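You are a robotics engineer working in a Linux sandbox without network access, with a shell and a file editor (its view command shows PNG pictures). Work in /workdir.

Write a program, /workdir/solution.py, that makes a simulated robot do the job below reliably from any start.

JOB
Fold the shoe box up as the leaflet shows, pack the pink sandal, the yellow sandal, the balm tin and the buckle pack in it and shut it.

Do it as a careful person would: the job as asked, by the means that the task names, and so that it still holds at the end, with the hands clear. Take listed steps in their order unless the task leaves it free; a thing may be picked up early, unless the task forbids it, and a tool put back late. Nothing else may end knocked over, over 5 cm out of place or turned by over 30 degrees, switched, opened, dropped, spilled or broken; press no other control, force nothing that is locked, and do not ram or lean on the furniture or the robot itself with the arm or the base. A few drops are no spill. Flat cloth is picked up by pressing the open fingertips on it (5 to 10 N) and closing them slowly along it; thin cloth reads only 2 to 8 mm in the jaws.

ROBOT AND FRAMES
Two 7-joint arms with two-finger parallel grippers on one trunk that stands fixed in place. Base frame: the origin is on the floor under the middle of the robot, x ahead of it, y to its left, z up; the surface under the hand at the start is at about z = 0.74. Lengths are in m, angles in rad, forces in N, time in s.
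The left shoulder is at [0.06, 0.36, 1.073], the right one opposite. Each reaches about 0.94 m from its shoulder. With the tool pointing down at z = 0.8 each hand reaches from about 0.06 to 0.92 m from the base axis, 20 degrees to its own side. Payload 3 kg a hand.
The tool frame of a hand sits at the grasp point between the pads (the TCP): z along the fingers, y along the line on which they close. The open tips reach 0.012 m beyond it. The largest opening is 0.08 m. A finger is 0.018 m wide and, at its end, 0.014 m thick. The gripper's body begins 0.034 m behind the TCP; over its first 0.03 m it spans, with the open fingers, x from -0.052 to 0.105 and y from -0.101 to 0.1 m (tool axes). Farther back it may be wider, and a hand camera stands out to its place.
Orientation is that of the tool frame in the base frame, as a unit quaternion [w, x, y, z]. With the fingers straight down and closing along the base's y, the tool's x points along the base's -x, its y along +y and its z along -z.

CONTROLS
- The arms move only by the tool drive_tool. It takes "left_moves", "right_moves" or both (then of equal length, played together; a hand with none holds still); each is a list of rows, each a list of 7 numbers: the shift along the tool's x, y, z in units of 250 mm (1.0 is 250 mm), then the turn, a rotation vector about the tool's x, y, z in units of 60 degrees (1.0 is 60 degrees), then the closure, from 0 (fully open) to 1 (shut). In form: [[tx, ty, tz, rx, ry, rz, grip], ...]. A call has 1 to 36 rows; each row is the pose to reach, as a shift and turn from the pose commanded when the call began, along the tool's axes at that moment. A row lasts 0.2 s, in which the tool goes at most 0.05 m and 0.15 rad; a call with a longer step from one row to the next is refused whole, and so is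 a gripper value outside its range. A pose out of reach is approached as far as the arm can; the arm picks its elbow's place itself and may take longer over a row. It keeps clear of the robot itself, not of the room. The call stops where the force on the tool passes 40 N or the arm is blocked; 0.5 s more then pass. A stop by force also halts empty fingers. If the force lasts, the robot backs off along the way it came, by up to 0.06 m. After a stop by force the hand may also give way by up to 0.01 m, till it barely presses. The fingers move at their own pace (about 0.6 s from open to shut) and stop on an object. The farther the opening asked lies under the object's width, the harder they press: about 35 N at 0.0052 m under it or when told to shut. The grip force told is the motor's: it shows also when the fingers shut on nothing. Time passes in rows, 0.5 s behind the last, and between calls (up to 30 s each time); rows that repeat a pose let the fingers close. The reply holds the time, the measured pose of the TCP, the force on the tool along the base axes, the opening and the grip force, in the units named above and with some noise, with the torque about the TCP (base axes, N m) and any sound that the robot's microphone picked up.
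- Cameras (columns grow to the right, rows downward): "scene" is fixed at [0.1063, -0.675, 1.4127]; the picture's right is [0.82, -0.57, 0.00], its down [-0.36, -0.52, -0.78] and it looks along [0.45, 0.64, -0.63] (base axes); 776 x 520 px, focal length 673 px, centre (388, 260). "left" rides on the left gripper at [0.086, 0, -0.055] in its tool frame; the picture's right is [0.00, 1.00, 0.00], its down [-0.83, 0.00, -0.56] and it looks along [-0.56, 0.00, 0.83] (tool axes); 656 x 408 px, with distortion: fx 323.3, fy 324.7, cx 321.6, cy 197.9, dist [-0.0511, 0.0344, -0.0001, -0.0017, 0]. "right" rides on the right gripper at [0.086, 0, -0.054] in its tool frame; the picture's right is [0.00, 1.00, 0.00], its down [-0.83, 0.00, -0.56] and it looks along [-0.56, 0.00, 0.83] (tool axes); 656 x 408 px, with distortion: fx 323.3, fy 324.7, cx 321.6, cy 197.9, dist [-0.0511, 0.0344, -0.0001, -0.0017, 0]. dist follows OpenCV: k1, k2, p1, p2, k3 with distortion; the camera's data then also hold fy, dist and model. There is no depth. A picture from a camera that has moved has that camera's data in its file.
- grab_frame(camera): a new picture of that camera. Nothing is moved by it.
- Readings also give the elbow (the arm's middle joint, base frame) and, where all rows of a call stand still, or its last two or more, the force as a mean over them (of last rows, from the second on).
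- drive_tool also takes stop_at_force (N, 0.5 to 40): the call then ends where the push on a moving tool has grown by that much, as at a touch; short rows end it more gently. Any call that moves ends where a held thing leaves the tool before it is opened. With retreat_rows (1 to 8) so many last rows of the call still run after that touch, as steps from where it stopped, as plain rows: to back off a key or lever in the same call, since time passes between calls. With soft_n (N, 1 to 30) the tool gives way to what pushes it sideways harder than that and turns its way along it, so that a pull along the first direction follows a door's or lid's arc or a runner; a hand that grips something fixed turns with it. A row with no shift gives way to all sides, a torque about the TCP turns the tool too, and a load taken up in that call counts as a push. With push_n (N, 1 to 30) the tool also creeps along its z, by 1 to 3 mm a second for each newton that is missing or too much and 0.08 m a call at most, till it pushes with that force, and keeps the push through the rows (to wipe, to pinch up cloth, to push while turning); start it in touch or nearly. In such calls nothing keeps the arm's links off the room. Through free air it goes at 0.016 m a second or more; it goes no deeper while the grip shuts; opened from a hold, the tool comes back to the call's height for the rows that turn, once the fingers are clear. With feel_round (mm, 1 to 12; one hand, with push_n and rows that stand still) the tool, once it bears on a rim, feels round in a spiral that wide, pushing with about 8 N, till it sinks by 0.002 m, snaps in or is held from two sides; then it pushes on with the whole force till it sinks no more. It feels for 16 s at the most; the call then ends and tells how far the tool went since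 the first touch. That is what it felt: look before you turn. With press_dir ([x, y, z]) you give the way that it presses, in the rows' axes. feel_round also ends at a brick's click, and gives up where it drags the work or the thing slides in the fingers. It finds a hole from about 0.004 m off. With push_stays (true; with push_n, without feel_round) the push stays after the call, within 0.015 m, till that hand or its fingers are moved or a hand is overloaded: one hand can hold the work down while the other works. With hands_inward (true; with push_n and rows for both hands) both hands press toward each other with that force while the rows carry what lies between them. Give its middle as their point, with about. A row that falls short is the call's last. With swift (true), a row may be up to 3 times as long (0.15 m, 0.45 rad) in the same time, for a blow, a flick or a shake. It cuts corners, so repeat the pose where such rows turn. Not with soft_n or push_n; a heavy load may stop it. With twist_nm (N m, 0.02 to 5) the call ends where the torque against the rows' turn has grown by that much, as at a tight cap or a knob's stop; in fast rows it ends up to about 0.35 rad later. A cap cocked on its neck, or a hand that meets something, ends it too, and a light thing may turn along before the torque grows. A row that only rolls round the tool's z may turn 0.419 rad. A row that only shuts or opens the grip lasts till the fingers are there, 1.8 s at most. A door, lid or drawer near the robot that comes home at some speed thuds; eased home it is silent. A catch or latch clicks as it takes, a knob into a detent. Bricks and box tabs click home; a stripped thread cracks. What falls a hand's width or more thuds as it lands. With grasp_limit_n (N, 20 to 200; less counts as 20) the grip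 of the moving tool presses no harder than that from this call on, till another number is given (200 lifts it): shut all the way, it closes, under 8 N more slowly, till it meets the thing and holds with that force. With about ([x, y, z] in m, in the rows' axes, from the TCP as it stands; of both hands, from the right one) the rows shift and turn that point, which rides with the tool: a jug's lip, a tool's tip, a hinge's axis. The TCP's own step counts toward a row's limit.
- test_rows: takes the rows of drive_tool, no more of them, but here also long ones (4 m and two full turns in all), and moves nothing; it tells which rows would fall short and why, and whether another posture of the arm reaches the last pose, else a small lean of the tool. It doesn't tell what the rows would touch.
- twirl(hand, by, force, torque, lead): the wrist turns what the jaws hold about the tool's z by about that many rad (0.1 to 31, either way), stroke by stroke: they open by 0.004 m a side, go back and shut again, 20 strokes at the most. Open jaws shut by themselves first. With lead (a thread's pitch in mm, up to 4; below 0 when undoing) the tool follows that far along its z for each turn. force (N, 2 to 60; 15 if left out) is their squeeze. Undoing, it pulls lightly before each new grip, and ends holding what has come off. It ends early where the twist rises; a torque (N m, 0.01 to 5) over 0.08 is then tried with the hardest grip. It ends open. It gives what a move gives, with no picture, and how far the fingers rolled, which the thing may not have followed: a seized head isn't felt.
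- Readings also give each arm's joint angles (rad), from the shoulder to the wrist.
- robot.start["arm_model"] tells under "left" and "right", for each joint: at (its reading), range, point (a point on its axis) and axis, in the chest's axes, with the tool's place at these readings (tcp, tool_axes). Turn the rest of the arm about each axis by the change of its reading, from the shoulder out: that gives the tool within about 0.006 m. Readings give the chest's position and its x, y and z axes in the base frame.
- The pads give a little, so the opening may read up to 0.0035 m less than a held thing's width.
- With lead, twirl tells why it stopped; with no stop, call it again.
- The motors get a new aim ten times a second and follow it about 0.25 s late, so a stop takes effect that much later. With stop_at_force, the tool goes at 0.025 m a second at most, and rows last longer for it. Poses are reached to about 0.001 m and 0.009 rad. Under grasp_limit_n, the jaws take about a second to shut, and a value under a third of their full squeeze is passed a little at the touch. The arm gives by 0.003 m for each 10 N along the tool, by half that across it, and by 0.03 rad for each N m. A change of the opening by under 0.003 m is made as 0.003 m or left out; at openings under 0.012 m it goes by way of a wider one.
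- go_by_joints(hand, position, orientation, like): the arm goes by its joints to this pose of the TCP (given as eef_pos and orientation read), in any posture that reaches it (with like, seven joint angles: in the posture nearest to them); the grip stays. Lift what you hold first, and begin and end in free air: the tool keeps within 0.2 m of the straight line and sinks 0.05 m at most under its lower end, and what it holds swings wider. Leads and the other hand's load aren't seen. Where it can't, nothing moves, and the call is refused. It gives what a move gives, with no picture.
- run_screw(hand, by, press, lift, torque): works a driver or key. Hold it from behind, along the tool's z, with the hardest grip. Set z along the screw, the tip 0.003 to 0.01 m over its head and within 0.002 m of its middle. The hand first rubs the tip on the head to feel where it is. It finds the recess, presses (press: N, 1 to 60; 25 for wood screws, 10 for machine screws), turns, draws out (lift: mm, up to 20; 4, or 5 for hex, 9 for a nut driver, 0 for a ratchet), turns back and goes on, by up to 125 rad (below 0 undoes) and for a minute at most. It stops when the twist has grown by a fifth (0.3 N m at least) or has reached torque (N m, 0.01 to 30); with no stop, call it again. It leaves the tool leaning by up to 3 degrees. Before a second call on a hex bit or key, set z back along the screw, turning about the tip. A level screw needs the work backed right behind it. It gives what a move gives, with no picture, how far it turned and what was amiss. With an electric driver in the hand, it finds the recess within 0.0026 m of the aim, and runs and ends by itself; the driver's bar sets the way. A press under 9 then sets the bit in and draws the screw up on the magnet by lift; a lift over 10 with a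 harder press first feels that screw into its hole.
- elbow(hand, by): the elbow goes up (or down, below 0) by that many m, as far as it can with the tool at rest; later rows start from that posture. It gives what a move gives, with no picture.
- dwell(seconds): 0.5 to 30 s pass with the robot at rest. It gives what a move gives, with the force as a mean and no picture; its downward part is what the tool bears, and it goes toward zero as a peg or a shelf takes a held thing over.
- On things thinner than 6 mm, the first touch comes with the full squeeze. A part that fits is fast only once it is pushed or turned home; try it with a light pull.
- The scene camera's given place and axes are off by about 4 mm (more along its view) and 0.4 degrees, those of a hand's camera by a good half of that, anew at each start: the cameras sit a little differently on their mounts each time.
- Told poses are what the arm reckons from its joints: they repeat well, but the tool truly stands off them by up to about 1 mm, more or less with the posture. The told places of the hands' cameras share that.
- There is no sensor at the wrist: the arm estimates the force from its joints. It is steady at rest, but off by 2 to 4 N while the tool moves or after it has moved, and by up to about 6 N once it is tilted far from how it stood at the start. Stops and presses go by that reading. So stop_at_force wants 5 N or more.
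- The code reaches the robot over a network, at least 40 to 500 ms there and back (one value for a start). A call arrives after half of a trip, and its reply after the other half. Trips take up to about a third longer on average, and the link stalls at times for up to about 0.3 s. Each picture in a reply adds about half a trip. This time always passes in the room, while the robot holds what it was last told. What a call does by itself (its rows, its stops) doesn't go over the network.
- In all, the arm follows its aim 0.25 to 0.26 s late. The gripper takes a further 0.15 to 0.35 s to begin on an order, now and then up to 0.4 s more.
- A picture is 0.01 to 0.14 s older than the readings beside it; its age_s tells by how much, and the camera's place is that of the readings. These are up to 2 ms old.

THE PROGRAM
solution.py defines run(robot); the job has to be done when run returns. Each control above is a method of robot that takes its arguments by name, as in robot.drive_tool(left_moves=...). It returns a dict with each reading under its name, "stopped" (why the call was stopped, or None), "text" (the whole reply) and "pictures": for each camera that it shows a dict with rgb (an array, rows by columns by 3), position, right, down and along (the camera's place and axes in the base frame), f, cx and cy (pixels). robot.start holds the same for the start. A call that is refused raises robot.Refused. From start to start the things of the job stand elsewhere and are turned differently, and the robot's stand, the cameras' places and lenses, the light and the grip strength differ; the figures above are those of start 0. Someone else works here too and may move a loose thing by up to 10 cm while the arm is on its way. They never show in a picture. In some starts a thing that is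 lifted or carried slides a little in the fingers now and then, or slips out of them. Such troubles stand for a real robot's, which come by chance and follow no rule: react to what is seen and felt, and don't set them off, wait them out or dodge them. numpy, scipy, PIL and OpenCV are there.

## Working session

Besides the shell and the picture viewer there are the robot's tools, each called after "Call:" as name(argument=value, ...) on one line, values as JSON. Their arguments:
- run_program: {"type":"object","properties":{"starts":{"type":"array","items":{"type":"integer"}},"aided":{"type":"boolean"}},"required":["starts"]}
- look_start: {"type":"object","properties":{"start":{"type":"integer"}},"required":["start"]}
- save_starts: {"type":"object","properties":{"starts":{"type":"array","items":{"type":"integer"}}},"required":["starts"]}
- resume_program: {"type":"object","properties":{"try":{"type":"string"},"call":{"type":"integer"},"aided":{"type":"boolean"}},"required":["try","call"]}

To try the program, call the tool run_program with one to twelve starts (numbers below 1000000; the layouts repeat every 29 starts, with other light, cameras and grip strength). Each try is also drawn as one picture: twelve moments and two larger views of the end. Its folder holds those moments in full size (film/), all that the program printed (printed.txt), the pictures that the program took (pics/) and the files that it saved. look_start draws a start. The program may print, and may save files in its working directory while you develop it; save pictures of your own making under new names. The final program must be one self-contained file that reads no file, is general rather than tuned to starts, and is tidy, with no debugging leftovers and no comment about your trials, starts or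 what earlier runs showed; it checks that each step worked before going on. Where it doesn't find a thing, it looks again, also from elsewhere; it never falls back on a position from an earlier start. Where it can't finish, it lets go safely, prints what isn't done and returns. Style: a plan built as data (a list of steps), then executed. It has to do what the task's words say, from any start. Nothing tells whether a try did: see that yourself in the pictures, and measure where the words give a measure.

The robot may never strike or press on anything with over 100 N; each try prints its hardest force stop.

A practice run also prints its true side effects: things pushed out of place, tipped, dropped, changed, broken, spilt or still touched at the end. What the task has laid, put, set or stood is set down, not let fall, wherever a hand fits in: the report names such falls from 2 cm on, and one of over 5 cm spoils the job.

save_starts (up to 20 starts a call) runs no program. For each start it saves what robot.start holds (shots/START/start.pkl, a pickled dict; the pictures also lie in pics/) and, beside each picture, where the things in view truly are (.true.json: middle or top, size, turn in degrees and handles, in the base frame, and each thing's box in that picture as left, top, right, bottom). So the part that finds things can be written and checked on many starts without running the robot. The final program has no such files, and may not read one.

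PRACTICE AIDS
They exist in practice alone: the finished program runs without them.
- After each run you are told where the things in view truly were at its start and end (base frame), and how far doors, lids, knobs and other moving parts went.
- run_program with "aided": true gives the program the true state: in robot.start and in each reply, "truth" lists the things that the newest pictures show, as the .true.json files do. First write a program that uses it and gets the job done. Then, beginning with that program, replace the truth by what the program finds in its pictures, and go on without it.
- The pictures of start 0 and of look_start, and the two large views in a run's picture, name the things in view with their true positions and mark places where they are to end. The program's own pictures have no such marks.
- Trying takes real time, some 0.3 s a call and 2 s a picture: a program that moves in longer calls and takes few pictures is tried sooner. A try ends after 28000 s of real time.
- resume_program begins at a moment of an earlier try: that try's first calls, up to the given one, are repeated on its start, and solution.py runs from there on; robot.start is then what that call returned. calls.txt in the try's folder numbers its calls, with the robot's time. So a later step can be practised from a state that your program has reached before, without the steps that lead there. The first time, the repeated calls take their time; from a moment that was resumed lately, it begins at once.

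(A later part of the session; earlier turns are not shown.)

```bash
cd /workdir && wc -l src/*
```

```text
   88 src/a_head.py
   98 src/b_view.py
  230 src/c_box.py
  150 src/d_things.py
  164 src/e_arms.py
  152 src/f_job.py
  308 src/g_fold.py
  124 src/h_lid.py
  145 src/i_pack.py
   60 src/j_plan.py
   75 src/z_dev.py
 1594 total
```

```bash
cd /workdir && cat src/g_fold.py
```

```text
# ---------------------------------------------------------------------------------------------------- folding

@dataclass(frozen=True)
class Fold:
    """A panel as the folding hand meets it: the pad of the outer finger works on its free edge.

    Places are given as (r, z): outward from the crease and up from the table."""
    name: str
    hand: str
    turn: np.ndarray
    length: float           # from the crease to the free edge
    along: float            # where along the crease the finger works
    hold: Hold
    table_z: float = 0.0    # the table's height as felt by this finger

    @property
    def outward(self):
        return PANELS[self.name].outward

    @property
    def pad_end(self):
        return vec(0, np.sign(self.outward @ self.turn[:, 1]) * WIDE / 2, TIP)

    def pad(self, r, z, tilt=2.5):
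        """The pad's end at (r, z); the tilt keeps the other finger off the card."""
        axis = np.cross(Z, self.outward)
        at = self.outward * (PANELS[self.name].crease + r) + np.abs(axis) * self.along + (z + self.table_z) * Z
        return Pose.with_point(self.pad_end, at, turn_about(axis, tilt) @ self.turn, WIDE)

    def pinning(self, r, z):
        """As pad, but with the other finger kept just over the card, so that only this panel can rise."""
        return self.pad(r, z, min(2.5, np.degrees(np.arcsin((4 - z) / (WIDE if z < 4 else WIDE + FINGER)))))

    def underside(self, distance, angle):
        return distance * cos(angle) + HALF_CARD * sin(angle), HALF_CARD + distance * sin(angle) - HALF_CARD * cos(angle)

    def arc(self, start, end, overlap, squeeze=0, tilt=lambda angle: 3, pace=8):
        """Takes the panel from one angle to another, the pad reaching beyond its edge by overlap."""
        poses = []
        for angle in np.linspace(start, end, int(abs(end - start) / pace) + 2):
            lean = tilt(angle)
            if angle < 90 - lean:
                r, z = self.underside(self.length, angle)
                r -= overlap * sin(lean) + squeeze * np.clip((60 - angle) / 40, 0, 1)
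                poses.append(self.pad(r, max(z - overlap, 0), lean))
            else:
                poses.append(self.pad(*self.underside(self.length - overlap, angle), lean))
        return poses

    def under_edge(self, depth):
        """Slides the pad in along the table, against an edge that stands a little off it."""
        places = [(6, 70), (6, 15), (6, 5), (6, 2), (4, 0.5)] + [(r, 0) for r in range(2, -depth - 1, -2)]
        return [self.pad(self.length + r, z) for r, z in places]


FOLDS = {fold.name: fold for fold in (
    Fold('near side', 'left', ACROSS['left'], 49.7, 58, ON_FLOOR),
    Fold('far side', 'left', ACROSS['left'], 49.7, 58, ON_FLOOR),
    Fold('front wall', 'left', DOWN, 103.5, 0, BETWEEN_SIDES),
    Fold('near wing', 'right', ACROSS['right'], 42, -248, ON_LID_ROOT),
    Fold('far wing', 'right', ACROSS['right'], 42, -248, ON_LID_ROOT),
    Fold('flap', 'right', DOWN, 41.3, 0, BY_FRONT_WALL))}


def slide_path(start, goal):
    """Poses of the box on its way; it keeps away from the leaflet while it turns."""
    turn = wrap(goal[2] - start[2])
    count = int(np.hypot(*(goal - start)[:2]) / 8 + abs(turn) / 1.5) + 3
    return [start + share * vec(*(goal - start)[:2], turn) - 0.7 * abs(turn) * sin(180 * share) * X
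            for share in np.linspace(0, 1, count)]


def is_square(job):
    error = job.box.pose - job.work_pose
    return (np.hypot(*error[:2]) < np.interp(job.work_pose[0], [375, 450], [12, 25]) and abs(wrap(error[2])) < 5
            and job.table.margin(job.box.pose) > min(2, job.table.margin(job.work_pose) - 4))


def take_by_ends(job):
    """Takes the blank lightly between the pads of both hands, at its two ends; returns the hands' poses."""
    def pads(*places):
        return [[fold.pad(fold.length + r, z, 3) for r, z in places] for fold in (FOLDS['front wall'], FOLDS['flap'])]

    job.travel(**LOOKOUT)
    job.look(HANDS)
    job.travel(**{hand: path[0] for hand, path in zip(HANDS, pads((8, 60)))})
    job.go_both(*pads((8, 15), (8, 5), (8, 2), (5, 1.2), (2, 1.2), (1, 1.2)))
    for depth in (0.5, 1.3, 2.1, 2.9):
        job.go_both(*pads((-depth, 1.2)))
        if (job.arms.force('left') - job.arms.force('right')) @ rz(job.box.pose[2]) @ Y > 6:
            break
    return {hand: path[0] for hand, path in zip(HANDS, pads((-depth, 1.2)))}


def square_up(job):
    """Slides the box to where both hands can get at all its edges."""
    for _ in range(3):
        if is_square(job):
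            return
        clear_the_way(job)
        if job.angle('front wall') > 80:
            job.hold(BY_FRONT_WALL)
            holding, loose = {'left': BY_FRONT_WALL.pose.opened(0)}, {'left': [BY_FRONT_WALL.pose.opened(30)] * 3}
        else:
            holding = take_by_ends(job)
            loose = {hand: [pose.shifted(y=8 * np.sign(pose.place[1]))] for hand, pose in holding.items()}
        way = slide_path(job.box.pose, job.work_pose)
        job.arms.drive({hand: [pose.within(frame) for frame in way] for hand, pose in holding.items()})
        job.box.pose = job.work_pose.copy()
        for hand, path in loose.items():
            job.go(hand, path)
        job.travel(**{hand: job.lookout(hand) for hand in HANDS})
        job.look(HANDS)
    check(is_square(job), 'the box does not slide into place')


def take_hold(job, hold):
    square_up(job)
    job.hold(hold)


def bear_on_edge(job, fold, depth, z, push):
    """Moves the pad, which is this deep beyond the edge, on till it pushes hard enough; returns the new depth."""
    for _ in range(2):
        lacking = push - job.arms.force(fold.hand) @ rz(job.box.pose[2]) @ fold.outward
        if lacking > 1:
            depth += np.clip(lacking / 1.2, 1.5, 4)
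            job.go(fold.hand, [fold.pad(fold.length - depth, z)], step=1)
    return depth


def lift_edge(job, fold, angle, depth, push, pad=Fold.pad):
    """Presses the pad against the edge of a flat panel, so that friction lifts it, and lets it down again.

    The crease keeps a little of the bend, enough for the pad to get a good hold of the edge afterwards.  Returns
    the fold with the table's height as it was felt."""
    length, hand = fold.length, fold.hand
    job.travel(**{hand: fold.pad(length + 6, 70)})
    job.go(hand, [fold.pad(length + 6, z) for z in (15, 6, 3, 2, 1, 0, -1, -2, -2)])
    felt = job.arms.measured(hand)
    fold = replace(fold, table_z=float(np.clip((felt.place + felt.turn @ fold.pad_end)[2], -2, 2)))
    job.go(hand, [fold.pad(length + r, -0.8 - 1.2 * np.clip(-1.3 * r / depth, 0, 1)) for r in (5, *range(3, -depth - 1, -1))])
    depth = bear_on_edge(job, fold, depth, -2, push)
    count = int(length * sin(angle) / 8) + 1
    job.go(hand, [pad(fold, length * cos(a) - depth - 2 * min(1, a / 8), length * sin(a))
                  for a in np.r_[0.4, 1:count + 0.1] / count * angle])
    job.go(hand, [pad(fold, length * cos(a) - 0.8 * depth, length * sin(a)) for a in np.linspace(angle, 4, 5)[1:]]
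           + [pad(fold, length + r, length * sin(4)) for r in (-depth / 3, 7)])
    return fold


def prise(job, name):
    """Gets a flat panel off the table and bends it far enough to stay well open."""
    fold = FOLDS[name]
    if job.angle(name) > 15:
        return
    take_hold(job, fold.hold)
    fold = lift_edge(job, fold, 24, 9, 12, Fold.pinning if name == 'flap' else Fold.pad)
    job.look_from_lookout(fold.hand, {name: 5})
    job.travel(**{fold.hand: fold.pad(fold.length + 6, 70)})
    if name == 'flap':
        job.go(fold.hand, fold.under_edge(8))
        depth = bear_on_edge(job, fold, 8, 0, 11)
        edges = [(angle, *fold.underside(fold.length, angle)) for angle in range(12, 61, 6)]
        bend = [fold.pinning(r + max(z - 11, 0) * 7 / 94 - depth * np.clip((70 - angle) / 40, 0, 1), max(z - 7, 0))
                for angle, r, z in edges]
        job.go(fold.hand, bend + [fold.pinning(35, 29), fold.pinning(48, 20)])
    else:
        job.go(fold.hand, fold.under_edge(4) + fold.arc(12, 60, 7, squeeze=6)
               + [fold.pad(fold.length - 2, 0.75 * fold.length), fold.pad(fold.length + 3, 70)])
    job.look_from_lookout(fold.hand, {name: 22})
    job.let_go(fold.hold)
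    check(job.angle(name) > 15, f'the {name} stays flat')


def swing(job, fold, angle, seconds, overlap=11):
    """Folds a panel that stands off the table over to an angle and keeps it there while its crease yields."""
    start = max(job.angle(fold.name), 15)
    r, z = fold.underside(fold.length, min(start, 75))
    job.travel(**{fold.hand: fold.pad(r + 8, 70)})
    job.attempt(fold.hand, [fold.pad(r + 8, max(z - overlap, 3))] + fold.arc(min(start, 75), angle, overlap))
    job.arms.wait(seconds)
    job.go(fold.hand, fold.arc(angle, 75, overlap, pace=15) + [fold.pad(22, 70)])


def crease_side(job, name):
    """Folds a side far over, so that it springs back to about upright."""
    take_hold(job, ON_LID)
    swing(job, replace(FOLDS[name], along=0), 166, 10)
    ears = {name.replace('side', ear): -20 for ear in ('front ear', 'back ear')}
    job.look_from_lookout('left', {name: 88} | ears)
    check(job.angle(name) > 78, f'the {name} does not stand')


def fold_ear(job, name):
    """Sweeps an ear round into the box with the edge of a finger, and well beyond square."""
    side = name.split()[0] + ' side'
    end, way = PANELS[side].outward[0], PANELS[name].outward[1]
    hand, hold, arm, angle, seconds = ('left', ON_LID, 46, 135, 5) if way > 0 else ('right', ON_INNER_WALL, 42, 150, 8)
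    take_hold(job, hold)
    crease = 106.5 + 32 / np.tan(np.radians(job.angle(side)))

    def finger(a, clear=0):
        reach, other_face = (arm, 0) if a <= 90 else (arm - FINGER, FINGER)
        u = crease - reach * sin(a) + (HALF_CARD + clear) * cos(a) - other_face
        v = 78.5 + reach * cos(a) + (HALF_CARD + clear) * sin(a) + HALF_FINGER
        return Pose(vec(end * (u - WIDE / 2), way * v, 24 + TIP), ACROSS[hand])

    start = min(-35, job.angle(name) - 5)
    job.travel(**{hand: finger(start, 12).shifted(z=60)})
    job.go(hand, [finger(start, 12)] + [finger(a) for a in np.linspace(start, angle, 15)])
    job.arms.wait(seconds)
    job.go(hand, [finger(a) for a in np.linspace(angle, 50, 6)] + [finger(50).shifted(z=60)])
    job.look_from_lookout(hand, {name: 85})
    check(job.angle(name) > 70, f'the {name} does not stay in')


def right_sides(job):
    """Folding the ears has let the sides sag; the inner wall only goes in between upright sides."""
    take_hold(job, ON_LID)
    for name in ('far side', 'near side'):
        swing(job, replace(FOLDS[name], along=0), 97, 2)
        job.look_from_lookout('left', {name: 90})
    check(min(job.angle('far side'), job.angle('near side')) > 86.5, 'a side leans outward')


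def raise_front(job):
    """Stands the front wall up, together with the wall top and the inner wall that hang on it."""
    fold = FOLDS['front wall']
    take_hold(job, fold.hold)
    fold = lift_edge(job, fold, 15, 7, 0)
    job.look_from_lookout('left', {'front wall': 1})
    job.travel(left=fold.pad(fold.length + 6, 70))
    job.go('left', fold.under_edge(4) + fold.arc(5, 88, 8, squeeze=4, tilt=lambda a: np.clip(a / 2 - 2, 3, 33), pace=3.5))
    job.go('left', [fold.pad(40, 85, 33), fold.pad(75, 65, 25), fold.pad(100, 65, 20), fold.pad(110, 120, 3)])
    job.look_from_lookout('left', {'front wall': 40})
    check(job.angle('front wall') > 25, 'the front wall stays flat')


def roll_front(job):
    """Pushes the front wall against the ears and rolls the inner wall over them, down into the box."""
    fold, gap = FOLDS['front wall'], 40
    job.hold(ON_LID)

    def standing(angle):
        r, z = fold.underside(fold.length, angle)
        return Pose(vec(0, 81.5 + r + FINGER + gap / 2, z), DOWN, gap)

    def rolling(angle):
        reach, other_face = (32 + FINGER, FINGER) if angle <= 90 else (32, 0)
        v = 81.5 - 6.8 * sin(angle / 2) - reach * sin(angle) + HALF_CARD * cos(angle)
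        z = 50.5 + 6.8 * cos(angle / 2) + reach * cos(angle) + HALF_CARD * sin(angle)
        return Pose(vec(0, v + other_face + gap / 2, z + TIP), DOWN, gap)

    job.travel(left=standing(30).shifted(y=5, z=50))
    job.go('left', [standing(30).shifted(y=5)] + [standing(angle) for angle in range(30, 91, 5)])
    job.go('left', [rolling(angle) for angle in range(10, 131, 10)], step=5)
    job.go('left', [Pose(vec(0, 65, 20), DOWN, gap)] * 2, step=4)
    job.box.angles |= {'front wall': 90, 'wall top': 90, 'inner wall': 45}


def lock_tabs(job):
    """Pinches the double wall and rocks the hand, which walks the tabs over the floor till they click into the slots."""
    arms = job.arms
    if arms.aim['left'].place[2] > 50:
        job.hold(ON_LID)
        job.travel(left=Pose(vec(0, 68, 90), DOWN, 70))
        job.go('left', [Pose(vec(0, 68, 20), DOWN, 70)] + [Pose(vec(0, 65, 20), DOWN, 40)] * 3, step=10)
    arms.heard = ''
    for v, gap in ((73, 24), (76, 0)):
        job.go('left', [Pose(vec(0, v, 20), DOWN, gap)] * 2, step=4)
    for leans in [(4, 8, 12, 16, 8, 0)] + [(8, 18, 8, 0)] * 5:
        for lean in leans:
            outer_pad = vec(0, arms.measured('left').gap / 2, TIP)
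            job.go('left', [Pose.with_point(outer_pad, vec(0, 83, 8), rx(-lean) @ DOWN, 0)] * 2, step=4)
        if arms.heard.count('click') >= 2:
            break
    job.go('left', [Pose(vec(0, 78, z), DOWN, gap) for z, gap in ((20, 0), (20, 30), (20, 30), (75, 30))])
    on_top = Pose(vec(0, 74, 54 + TIP), DOWN, 0)
    job.go('left', [on_top.shifted(z=10)] * 3 + [on_top.shifted(z=2), on_top])
    job.go('left', [on_top] * 6, push_n=20)
    job.box.angles |= {'wall top': 85, 'inner wall': 95}
    job.look_from_lookout('left', {'front wall': 90})
    check('click' in arms.heard and job.angle('front wall') > 83, 'the tabs have not clicked home')


def shift_for_wings(job):
    if job.work_pose[0] < 410:
        job.work_pose = job.table.work_pose([], cramped_y=110)
    square_up(job)


def crease_wing(job, name):
    take_hold(job, ON_LID_ROOT)
    swing(job, FOLDS[name], 168, 10, overlap=10)
    job.look_from_lookout('right', {name: 98})
    check(job.angle(name) > 87, f'the {name} does not stand')


def crease_flap(job):
    """Folds the flap only to square: it has to spring against the front wall to keep the lid shut."""
    take_hold(job, BY_FRONT_WALL)
    swing(job, FOLDS['flap'], 98, 2, overlap=10)
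    job.look_from_lookout('right', {'flap': 49})
    job.let_go(BY_FRONT_WALL)
    check(job.angle('flap') > 35, 'the flap does not stand')
```

```bash
cd /workdir && cat src/a_head.py src/e_arms.py src/f_job.py
```

```text
"""Folds the shoe box from its flat blank, packs four things in it and shuts it.

Lengths are in mm and angles in degrees.  The room frame is the robot's base frame with its origin raised to the
table top.  The box frame has its origin under the middle of the box's floor, u pointing away from the robot and
v toward the front wall, which lies to the robot's left.
"""
from dataclasses import dataclass, replace

import cv2
import numpy as np
from scipy.optimize import least_squares
from scipy.spatial.transform import Rotation

TABLE_HEIGHT = 740.0
HANDS = ('left', 'right')


class Trouble(Exception):
    """A step did not work."""


def vec(*values):
    return np.array(values, float)


def sin(degrees):
    return np.sin(np.radians(degrees))


def cos(degrees):
    return np.cos(np.radians(degrees))


def wrap(degrees, period=360):
    return (degrees + period / 2) % period - period / 2


def turn_about(axis, degrees):
    return cv2.Rodrigues(np.asarray(axis, float) * np.radians(degrees))[0]


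X, Y, Z = np.eye(3)


def rx(degrees):
    return turn_about(X, degrees)


def ry(degrees):
    return turn_about(Y, degrees)


def rz(degrees):
    return turn_about(Z, degrees)


def placed(pose, points):
    """Takes points (2D or 3D) from the frame that stands at pose = (x, y, yaw) into the room."""
    points = np.asarray(points, float)
    size = points.shape[-1]
    return points @ rz(pose[2])[:size, :size].T + vec(pose[0], pose[1], 0)[:size]


def seen_from(pose, points):
    """The inverse of placed."""
    points = np.asarray(points, float)
    size = points.shape[-1]
    return (points - vec(pose[0], pose[1], 0)[:size]) @ rz(pose[2])[:size, :size]


def rectangle(x0, x1, y0, y1):
    return vec((x0, y0), (x1, y0), (x1, y1), (x0, y1))


def descend(cost, start, steps, halvings):
    """Pattern search; returns the best values and their cost."""
    best, steps = np.array(start, float), np.array(steps, float)
    lowest = cost(best)
    for _ in range(halvings):
        improved = True
        while improved:
            improved = False
            for step in np.vstack([np.diag(steps), -np.diag(steps)]):
                value = cost(best + step)
                if value < lowest:
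                    best, lowest, improved = best + step, value, True
        steps /= 2
    return best, lowest


# ---------------------------------------------------------------------------------------------------- the arms

DOWN = np.diag([-1.0, 1.0, -1.0])                           # fingers down, closing along v, camera toward the robot
ACROSS = {'left': rz(-90) @ DOWN, 'right': rz(90) @ DOWN}   # fingers down, closing along u, camera on its own side
WIDE = 80.0             # the jaws' largest opening
TIP = 12.0              # from the grasp point to the finger's end
FINGER = 14.0           # a finger's thickness
HALF_FINGER = 9.0       # half a finger's width
WRIST = 210.0           # from the grasp point back to the wrist
ORIGIN = vec(0, 0, 0)
ELBOW_OUT = [-1.87, 0.55, 2.01, 2.25, -0.53, 1.2, 0.41]     # joint angles of either arm


@dataclass(frozen=True)
class Pose:
    """A hand's grasp point, its turn and its opening."""
    place: np.ndarray
    turn: np.ndarray
    gap: float = WIDE

    @classmethod
    def with_point(cls, point, at, turn, gap):
        """The pose that puts a point of the hand (tool axes) at a place."""
        return cls(at - turn @ point, turn, gap)

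    def shifted(self, x=0, y=0, z=0):
        return replace(self, place=self.place + (x, y, z))

    def at_height(self, z):
        return self.shifted(z=z - self.place[2])

    def opened(self, gap):
        return replace(self, gap=gap)

    def within(self, frame):
        """This pose, given in the frame (x, y, yaw), as a pose in the room."""
        return Pose(placed(frame, self.place), rz(frame[2]) @ self.turn, self.gap)

    def turn_to(self, other):
        return Rotation.from_matrix(self.turn.T @ other.turn).as_rotvec(degrees=True)

    def toward(self, other, share):
        return Pose(self.place + share * (other.place - self.place), self.turn @ turn_about(self.turn_to(other), share),
                    self.gap + share * (other.gap - self.gap))


class Arms:
    """Drives the hands along lists of poses and keeps the last readings."""

    def __init__(self, robot):
        self.robot, self.reply, self.heard = robot, robot.start, ''
        self.aim = {hand: self.measured(hand) for hand in HANDS}

    def measured(self, hand):
        w, x, y, z = self.reply[f'{hand}_orientation']
        return Pose(np.array(self.reply[f'{hand}_eef_pos']) * 1000 - TABLE_HEIGHT * Z,
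                    Rotation.from_quat([x, y, z, w]).as_matrix(), self.reply[f'{hand}_finger_gap'] * 1000)

    def force(self, hand):
        return np.array(self.reply[f'{hand}_force'])

    def call(self, control, **arguments):
        try:
            self.reply = getattr(self.robot, control)(**arguments)
        except self.robot.Refused as refusal:
            raise Trouble(f'the robot refused a move: {refusal}') from refusal
        self.heard += ''.join(line for line in self.reply['text'].splitlines() if line.startswith('heard'))

    def wait(self, seconds):
        self.call('dwell', seconds=seconds)

    def rows_of(self, paths, step):
        """Cuts the paths, which are played together, into steps that fit in a row."""
        rows, last = [], {hand: self.aim[hand] for hand in paths}
        for k in range(max(map(len, paths.values()))):
            goal = {hand: path[min(k, len(path) - 1)] for hand, path in paths.items()}
            count = 1 + int(max(max(np.linalg.norm(goal[hand].place - last[hand].place) / step,
                                    np.linalg.norm(last[hand].turn_to(goal[hand])) / 7.5) for hand in paths) - 1e-6)
            rows += [{hand: last[hand].toward(goal[hand], (i + 1) / count) for hand in paths} for i in range(count)]
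            last = goal
        return rows

    def attempt(self, paths, step=40, **options):
        """Drives along the paths; returns why the arms fell short of their end, or None."""
        rows = self.rows_of(paths, step)
        for first in range(0, len(rows), 36):
            batch = rows[first:first + 36]
            moves = {f'{hand}_moves': [[*map(float, self.aim[hand].turn.T @ (row[hand].place - self.aim[hand].place) / 250),
                                        *map(float, self.aim[hand].turn_to(row[hand]) / 60),
                                        float(np.clip(1 - row[hand].gap / WIDE, 0, 1))] for row in batch] for hand in paths}
            self.call('drive_tool', **moves, **options)
            failure = self.reply['stopped'] or ('a pose is out of reach' if 'out of reach' in self.reply['text'] else None)
            for hand in paths:
                self.aim[hand] = batch[-1][hand]
                if failure:
                    self.aim[hand] = self.measured(hand).opened(self.aim[hand].gap)
                elif 'push_n' in options:
                    self.aim[hand] = replace(self.aim[hand], place=self.measured(hand).place)
            if failure:
                return failure
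        return None

    def drive(self, paths, step=40, **options):
        failure = self.attempt(paths, step, **options)
        if failure:
            raise Trouble(failure)

    def settle(self, hands):
        """In free air a hand stands where it is told to, which shows how far a press has shifted its aim."""
        for hand in hands:
            aim, measured = self.aim[hand], self.measured(hand)
            if np.linalg.norm(aim.place - measured.place) > 1.2:
                self.aim[hand] = replace(self.aim[hand], place=measured.place)
            if np.linalg.norm(aim.turn_to(measured)) > 0.7:
                self.aim[hand] = replace(self.aim[hand], turn=measured.turn)

    def lift(self, hands, height):
        low = [hand for hand in hands if self.aim[hand].place[2] < height - 5]
        if low:
            self.attempt({hand: [self.aim[hand].at_height(height)] for hand in low})
            self.settle(low)

    def travel(self, goals, height=110):
        """Takes hands to their goals through free air, at no less than this height."""
        self.lift(goals, height)
        paths = {}
        for hand, goal in goals.items():
            over = goal.at_height(max(goal.place[2], height))
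            halfway = self.aim[hand].toward(over, 0.5)
            if np.linalg.norm(self.aim[hand].turn_to(over)) > 120:
                halfway = replace(halfway, turn=rz((wrist_yaw(hand, self.aim[hand]) + wrist_yaw(hand, over)) / 2) @ DOWN)
            paths[hand] = [halfway, over, goal]
        self.drive(paths)
        self.settle(goals)

    def elbow_aside(self, hand):
        """How far the elbow stands outward of the upright plane through the shoulder and the wrist."""
        pose, shoulder = self.measured(hand), vec(*SHOULDER[hand], 0)
        outward = np.cross(Z, pose.place - WRIST * pose.turn[:, 2] - shoulder) * np.sign(shoulder[1])
        return (np.array(self.reply[f'{hand}_elbow']) * 1000 - shoulder) @ outward / np.linalg.norm(outward)

    def raise_elbow(self, hand):
        """An upright elbow lets the hand work close to its own shoulder."""
        if abs(self.elbow_aside(hand)) > 130:
            self.call('elbow', hand=hand, by=0.3)

    def spread_elbow(self, hand):
        """An elbow turned outward leaves room for the other arm."""
        if not 90 < self.elbow_aside(hand) < 270:
            self.travel({hand: Pose(vec(540, SHOULDER[hand][1], 340), DOWN)}, 300)
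            self.call('go_by_joints', hand=hand, position=self.reply[f'{hand}_eef_pos'],
                      orientation=self.reply[f'{hand}_orientation'], like=ELBOW_OUT)
            self.aim[hand] = self.measured(hand).opened(WIDE)


WRIST_MIDDLE = {'left': -60, 'right': 60}


def wrist_yaw(hand, pose):
    """The hand's turn about the vertical from DOWN, counted the way that its wrist can turn."""
    yaw = np.degrees(np.arctan2(-pose.turn[0, 1], pose.turn[1, 1]))
    return WRIST_MIDDLE[hand] + wrap(yaw - WRIST_MIDDLE[hand])


# ---------------------------------------------------------------------------------------------------- the job's state

LOOKOUT = {'left': Pose(vec(0, 160, 150), ACROSS['left']), 'right': Pose(vec(0, -280, 150), ACROSS['right'])}
SURVEY_ROUNDS = [[(410, 260, 390, 25), (500, 300, 340, 0)], [(450, 150, 420, 15), (560, 380, 380, 10)]]
LIKE_ENOUGH = 0.62


def check(condition, complaint):
    if not condition:
        raise Trouble(complaint)


@dataclass(frozen=True)
class Hold:
    """How one hand keeps the blank in place while the other folds: by pressing on it or by gripping its front wall."""
    hand: str
    pose: Pose
    grips: bool = False


ON_FLOOR = Hold('right', Pose(vec(0, -48, 18), rx(16) @ ACROSS['right'], 70))
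BETWEEN_SIDES = Hold('right', Pose(vec(0, -62, 18), rx(20) @ DOWN, 0))
ON_LID = Hold('right', Pose(vec(0, -195, 18), rx(8) @ ACROSS['right'], 70))
ON_LID_ROOT = Hold('left', Pose(vec(0, -149, 18), rx(-16) @ ACROSS['left'], 70))
ON_INNER_WALL = Hold('left', Pose(vec(0, 167, 18), rx(-14) @ ACROSS['left'], 70))
BY_FRONT_WALL = Hold('left', Pose(vec(0, 78, 30), DOWN, 40), grips=True)


class Job:
    """The robot and all that it knows of the scene."""

    def __init__(self, robot):
        self.robot, self.arms = robot, Arms(robot)
        self.cameras = {hand: Camera(np.zeros(6)) for hand in HANDS}
        self.box = self.table = self.work_pose = None
        self.things = {}        # the pose of each thing that lies on the table
        self.packed = []
        self.carried = None     # the hand that holds a thing
        self.surveys = 0

    def view(self, hand):
        return View(self.cameras[hand], self.robot.grab_frame(camera=hand)['pictures'][hand])

    def angle(self, name):
        return self.box.angles[name]

    def safe_height(self):
        """The height at which the fingers pass over the whole box."""
        return max(110, max(polygon[:, 2].max() for polygon in self.box.polygons()) + 40) if self.box else 300

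    def attempt(self, hand, path, **options):
        return self.arms.attempt({hand: [pose.within(self.box.pose) for pose in path]}, **options)

    def go(self, hand, path, **options):
        """Drives a hand along poses given in the box frame."""
        self.arms.drive({hand: [pose.within(self.box.pose) for pose in path]}, **options)

    def go_both(self, left, right, **options):
        self.arms.drive({hand: [pose.within(self.box.pose) for pose in path] for hand, path in zip(HANDS, (left, right))}, **options)

    def travel(self, **goals):
        height = self.safe_height()
        self.arms.travel({hand: goal.within(self.box.pose) for hand, goal in goals.items()}, height)

    def lookout(self, hand):
        return LOOKOUT[hand].at_height(max(LOOKOUT[hand].place[2], self.safe_height()))

    def survey_views(self):
        """Pictures of the whole table from high up, from other places at each call."""
        views = []
        for x, y, z, lean in SURVEY_ROUNDS[self.surveys % len(SURVEY_ROUNDS)]:
            self.arms.travel({hand: Pose(vec(x, side * y, z), ry(lean) @ DOWN) for hand, side in zip(HANDS, (1, -1))}, 340)
            views += [self.view(hand) for hand in HANDS]
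        self.surveys += 1
        return views

    def find_things(self, views, names):
        """Notes where the views show the named things; returns the names of those not seen."""
        missing = []
        for name in names:
            pose, likeness = max((spot(SHAPES[name], view, ROOM) for view in views), key=lambda found: found[1])
            if likeness > LIKE_ENOUGH:
                self.things[name] = pose
            else:
                missing.append(name)
        return missing

    def look(self, hands, *outcomes):
        """Brings the box's pose and angles up to date; each outcome gives likely angles for the creases just worked on."""
        views = [self.view(hand) for hand in hands]
        box, met, mismatch = min((track_box(views, Box(self.box.pose, self.box.angles | outcome), list(outcome), self.table.leaflet_x)
                                  for outcome in outcomes or [{}]), key=lambda fit: fit[2])
        check(len(met) > 40 and mismatch < 0.2, 'the box is not seen as it should be')
        self.box = box
        return views

    def look_from_lookout(self, hand, *outcomes):
        self.travel(**{hand: self.lookout(hand)})
        return self.look([hand], *outcomes)

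    def hold(self, hold):
        """Sends the other hand to its lookout, looks, and takes hold of the blank."""
        worker, = set(HANDS) - {hold.hand}
        self.arms.spread_elbow(hold.hand)
        self.travel(**{worker: self.lookout(worker), hold.hand: hold.pose.at_height(self.safe_height())})
        self.arms.raise_elbow(worker)
        self.look([worker])
        if hold.grips:
            self.go(hold.hand, [hold.pose.shifted(z=50), hold.pose, hold.pose.opened(0)])
            check(5 < self.arms.measured(hold.hand).gap < 14, 'the front wall is not in the jaws')
        else:
            self.go(hold.hand, [hold.pose.shifted(z=z) for z in (72, 17, 4, 1, 0, -1, -2, -3, -4)])
            self.go(hold.hand, [hold.pose.shifted(z=-4)] * 6, push_n=22, push_stays=True)

    def let_go(self, hold):
        if hold.grips:
            self.go(hold.hand, [hold.pose.opened(30)] * 3)
        self.arms.lift([hold.hand], 110)

    def withdraw(self):
        """Sets down what is carried, opens the jaws and takes both hands straight up and aside."""
        arms = self.arms
        if self.carried:
            arms.attempt({self.carried: [arms.aim[self.carried].at_height(TIP)]}, stop_at_force=6)
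            self.carried = None
        for hand in HANDS:
            gap = arms.measured(hand).gap
            if gap > 2 and arms.aim[hand].gap < gap - 2:
                arms.attempt({hand: [arms.aim[hand].opened(min(WIDE, gap + 12))] * 3})
            arms.lift([hand], self.safe_height())
        if self.box:
            self.travel(**{hand: self.lookout(hand) for hand in HANDS})


# ---------------------------------------------------------------------------------------------------- getting ready

def survey(job):
    """Finds the blank, the things and the free part of the table, and calibrates the hand cameras on the blank."""
    views = job.survey_views()
    job.box = find_blank(views)
    check(job.box, 'the blank is not in sight')
    job.arms.travel({hand: LOOKOUT[hand].at_height(190).within(job.box.pose) for hand in HANDS}, 190)
    close = [job.view(hand) for hand in HANDS]
    job.box, _ = fit_edges(views + close, job.box, cameras=list(job.cameras.values()))
    check(all(len(fit_edges([view], job.box)[1]) > 150 for view in close), 'the blank has moved between the pictures')
    missing = job.find_things(views, SHAPES)
    check(not missing, f'not found: {", ".join(missing)}')
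    footprints = [SHAPES[name].footprint(pose) for name, pose in job.things.items()]
    job.table = Table(views, job.box.polygons() + footprints)
    job.work_pose = job.table.work_pose(footprints, cramped_y=62)
```

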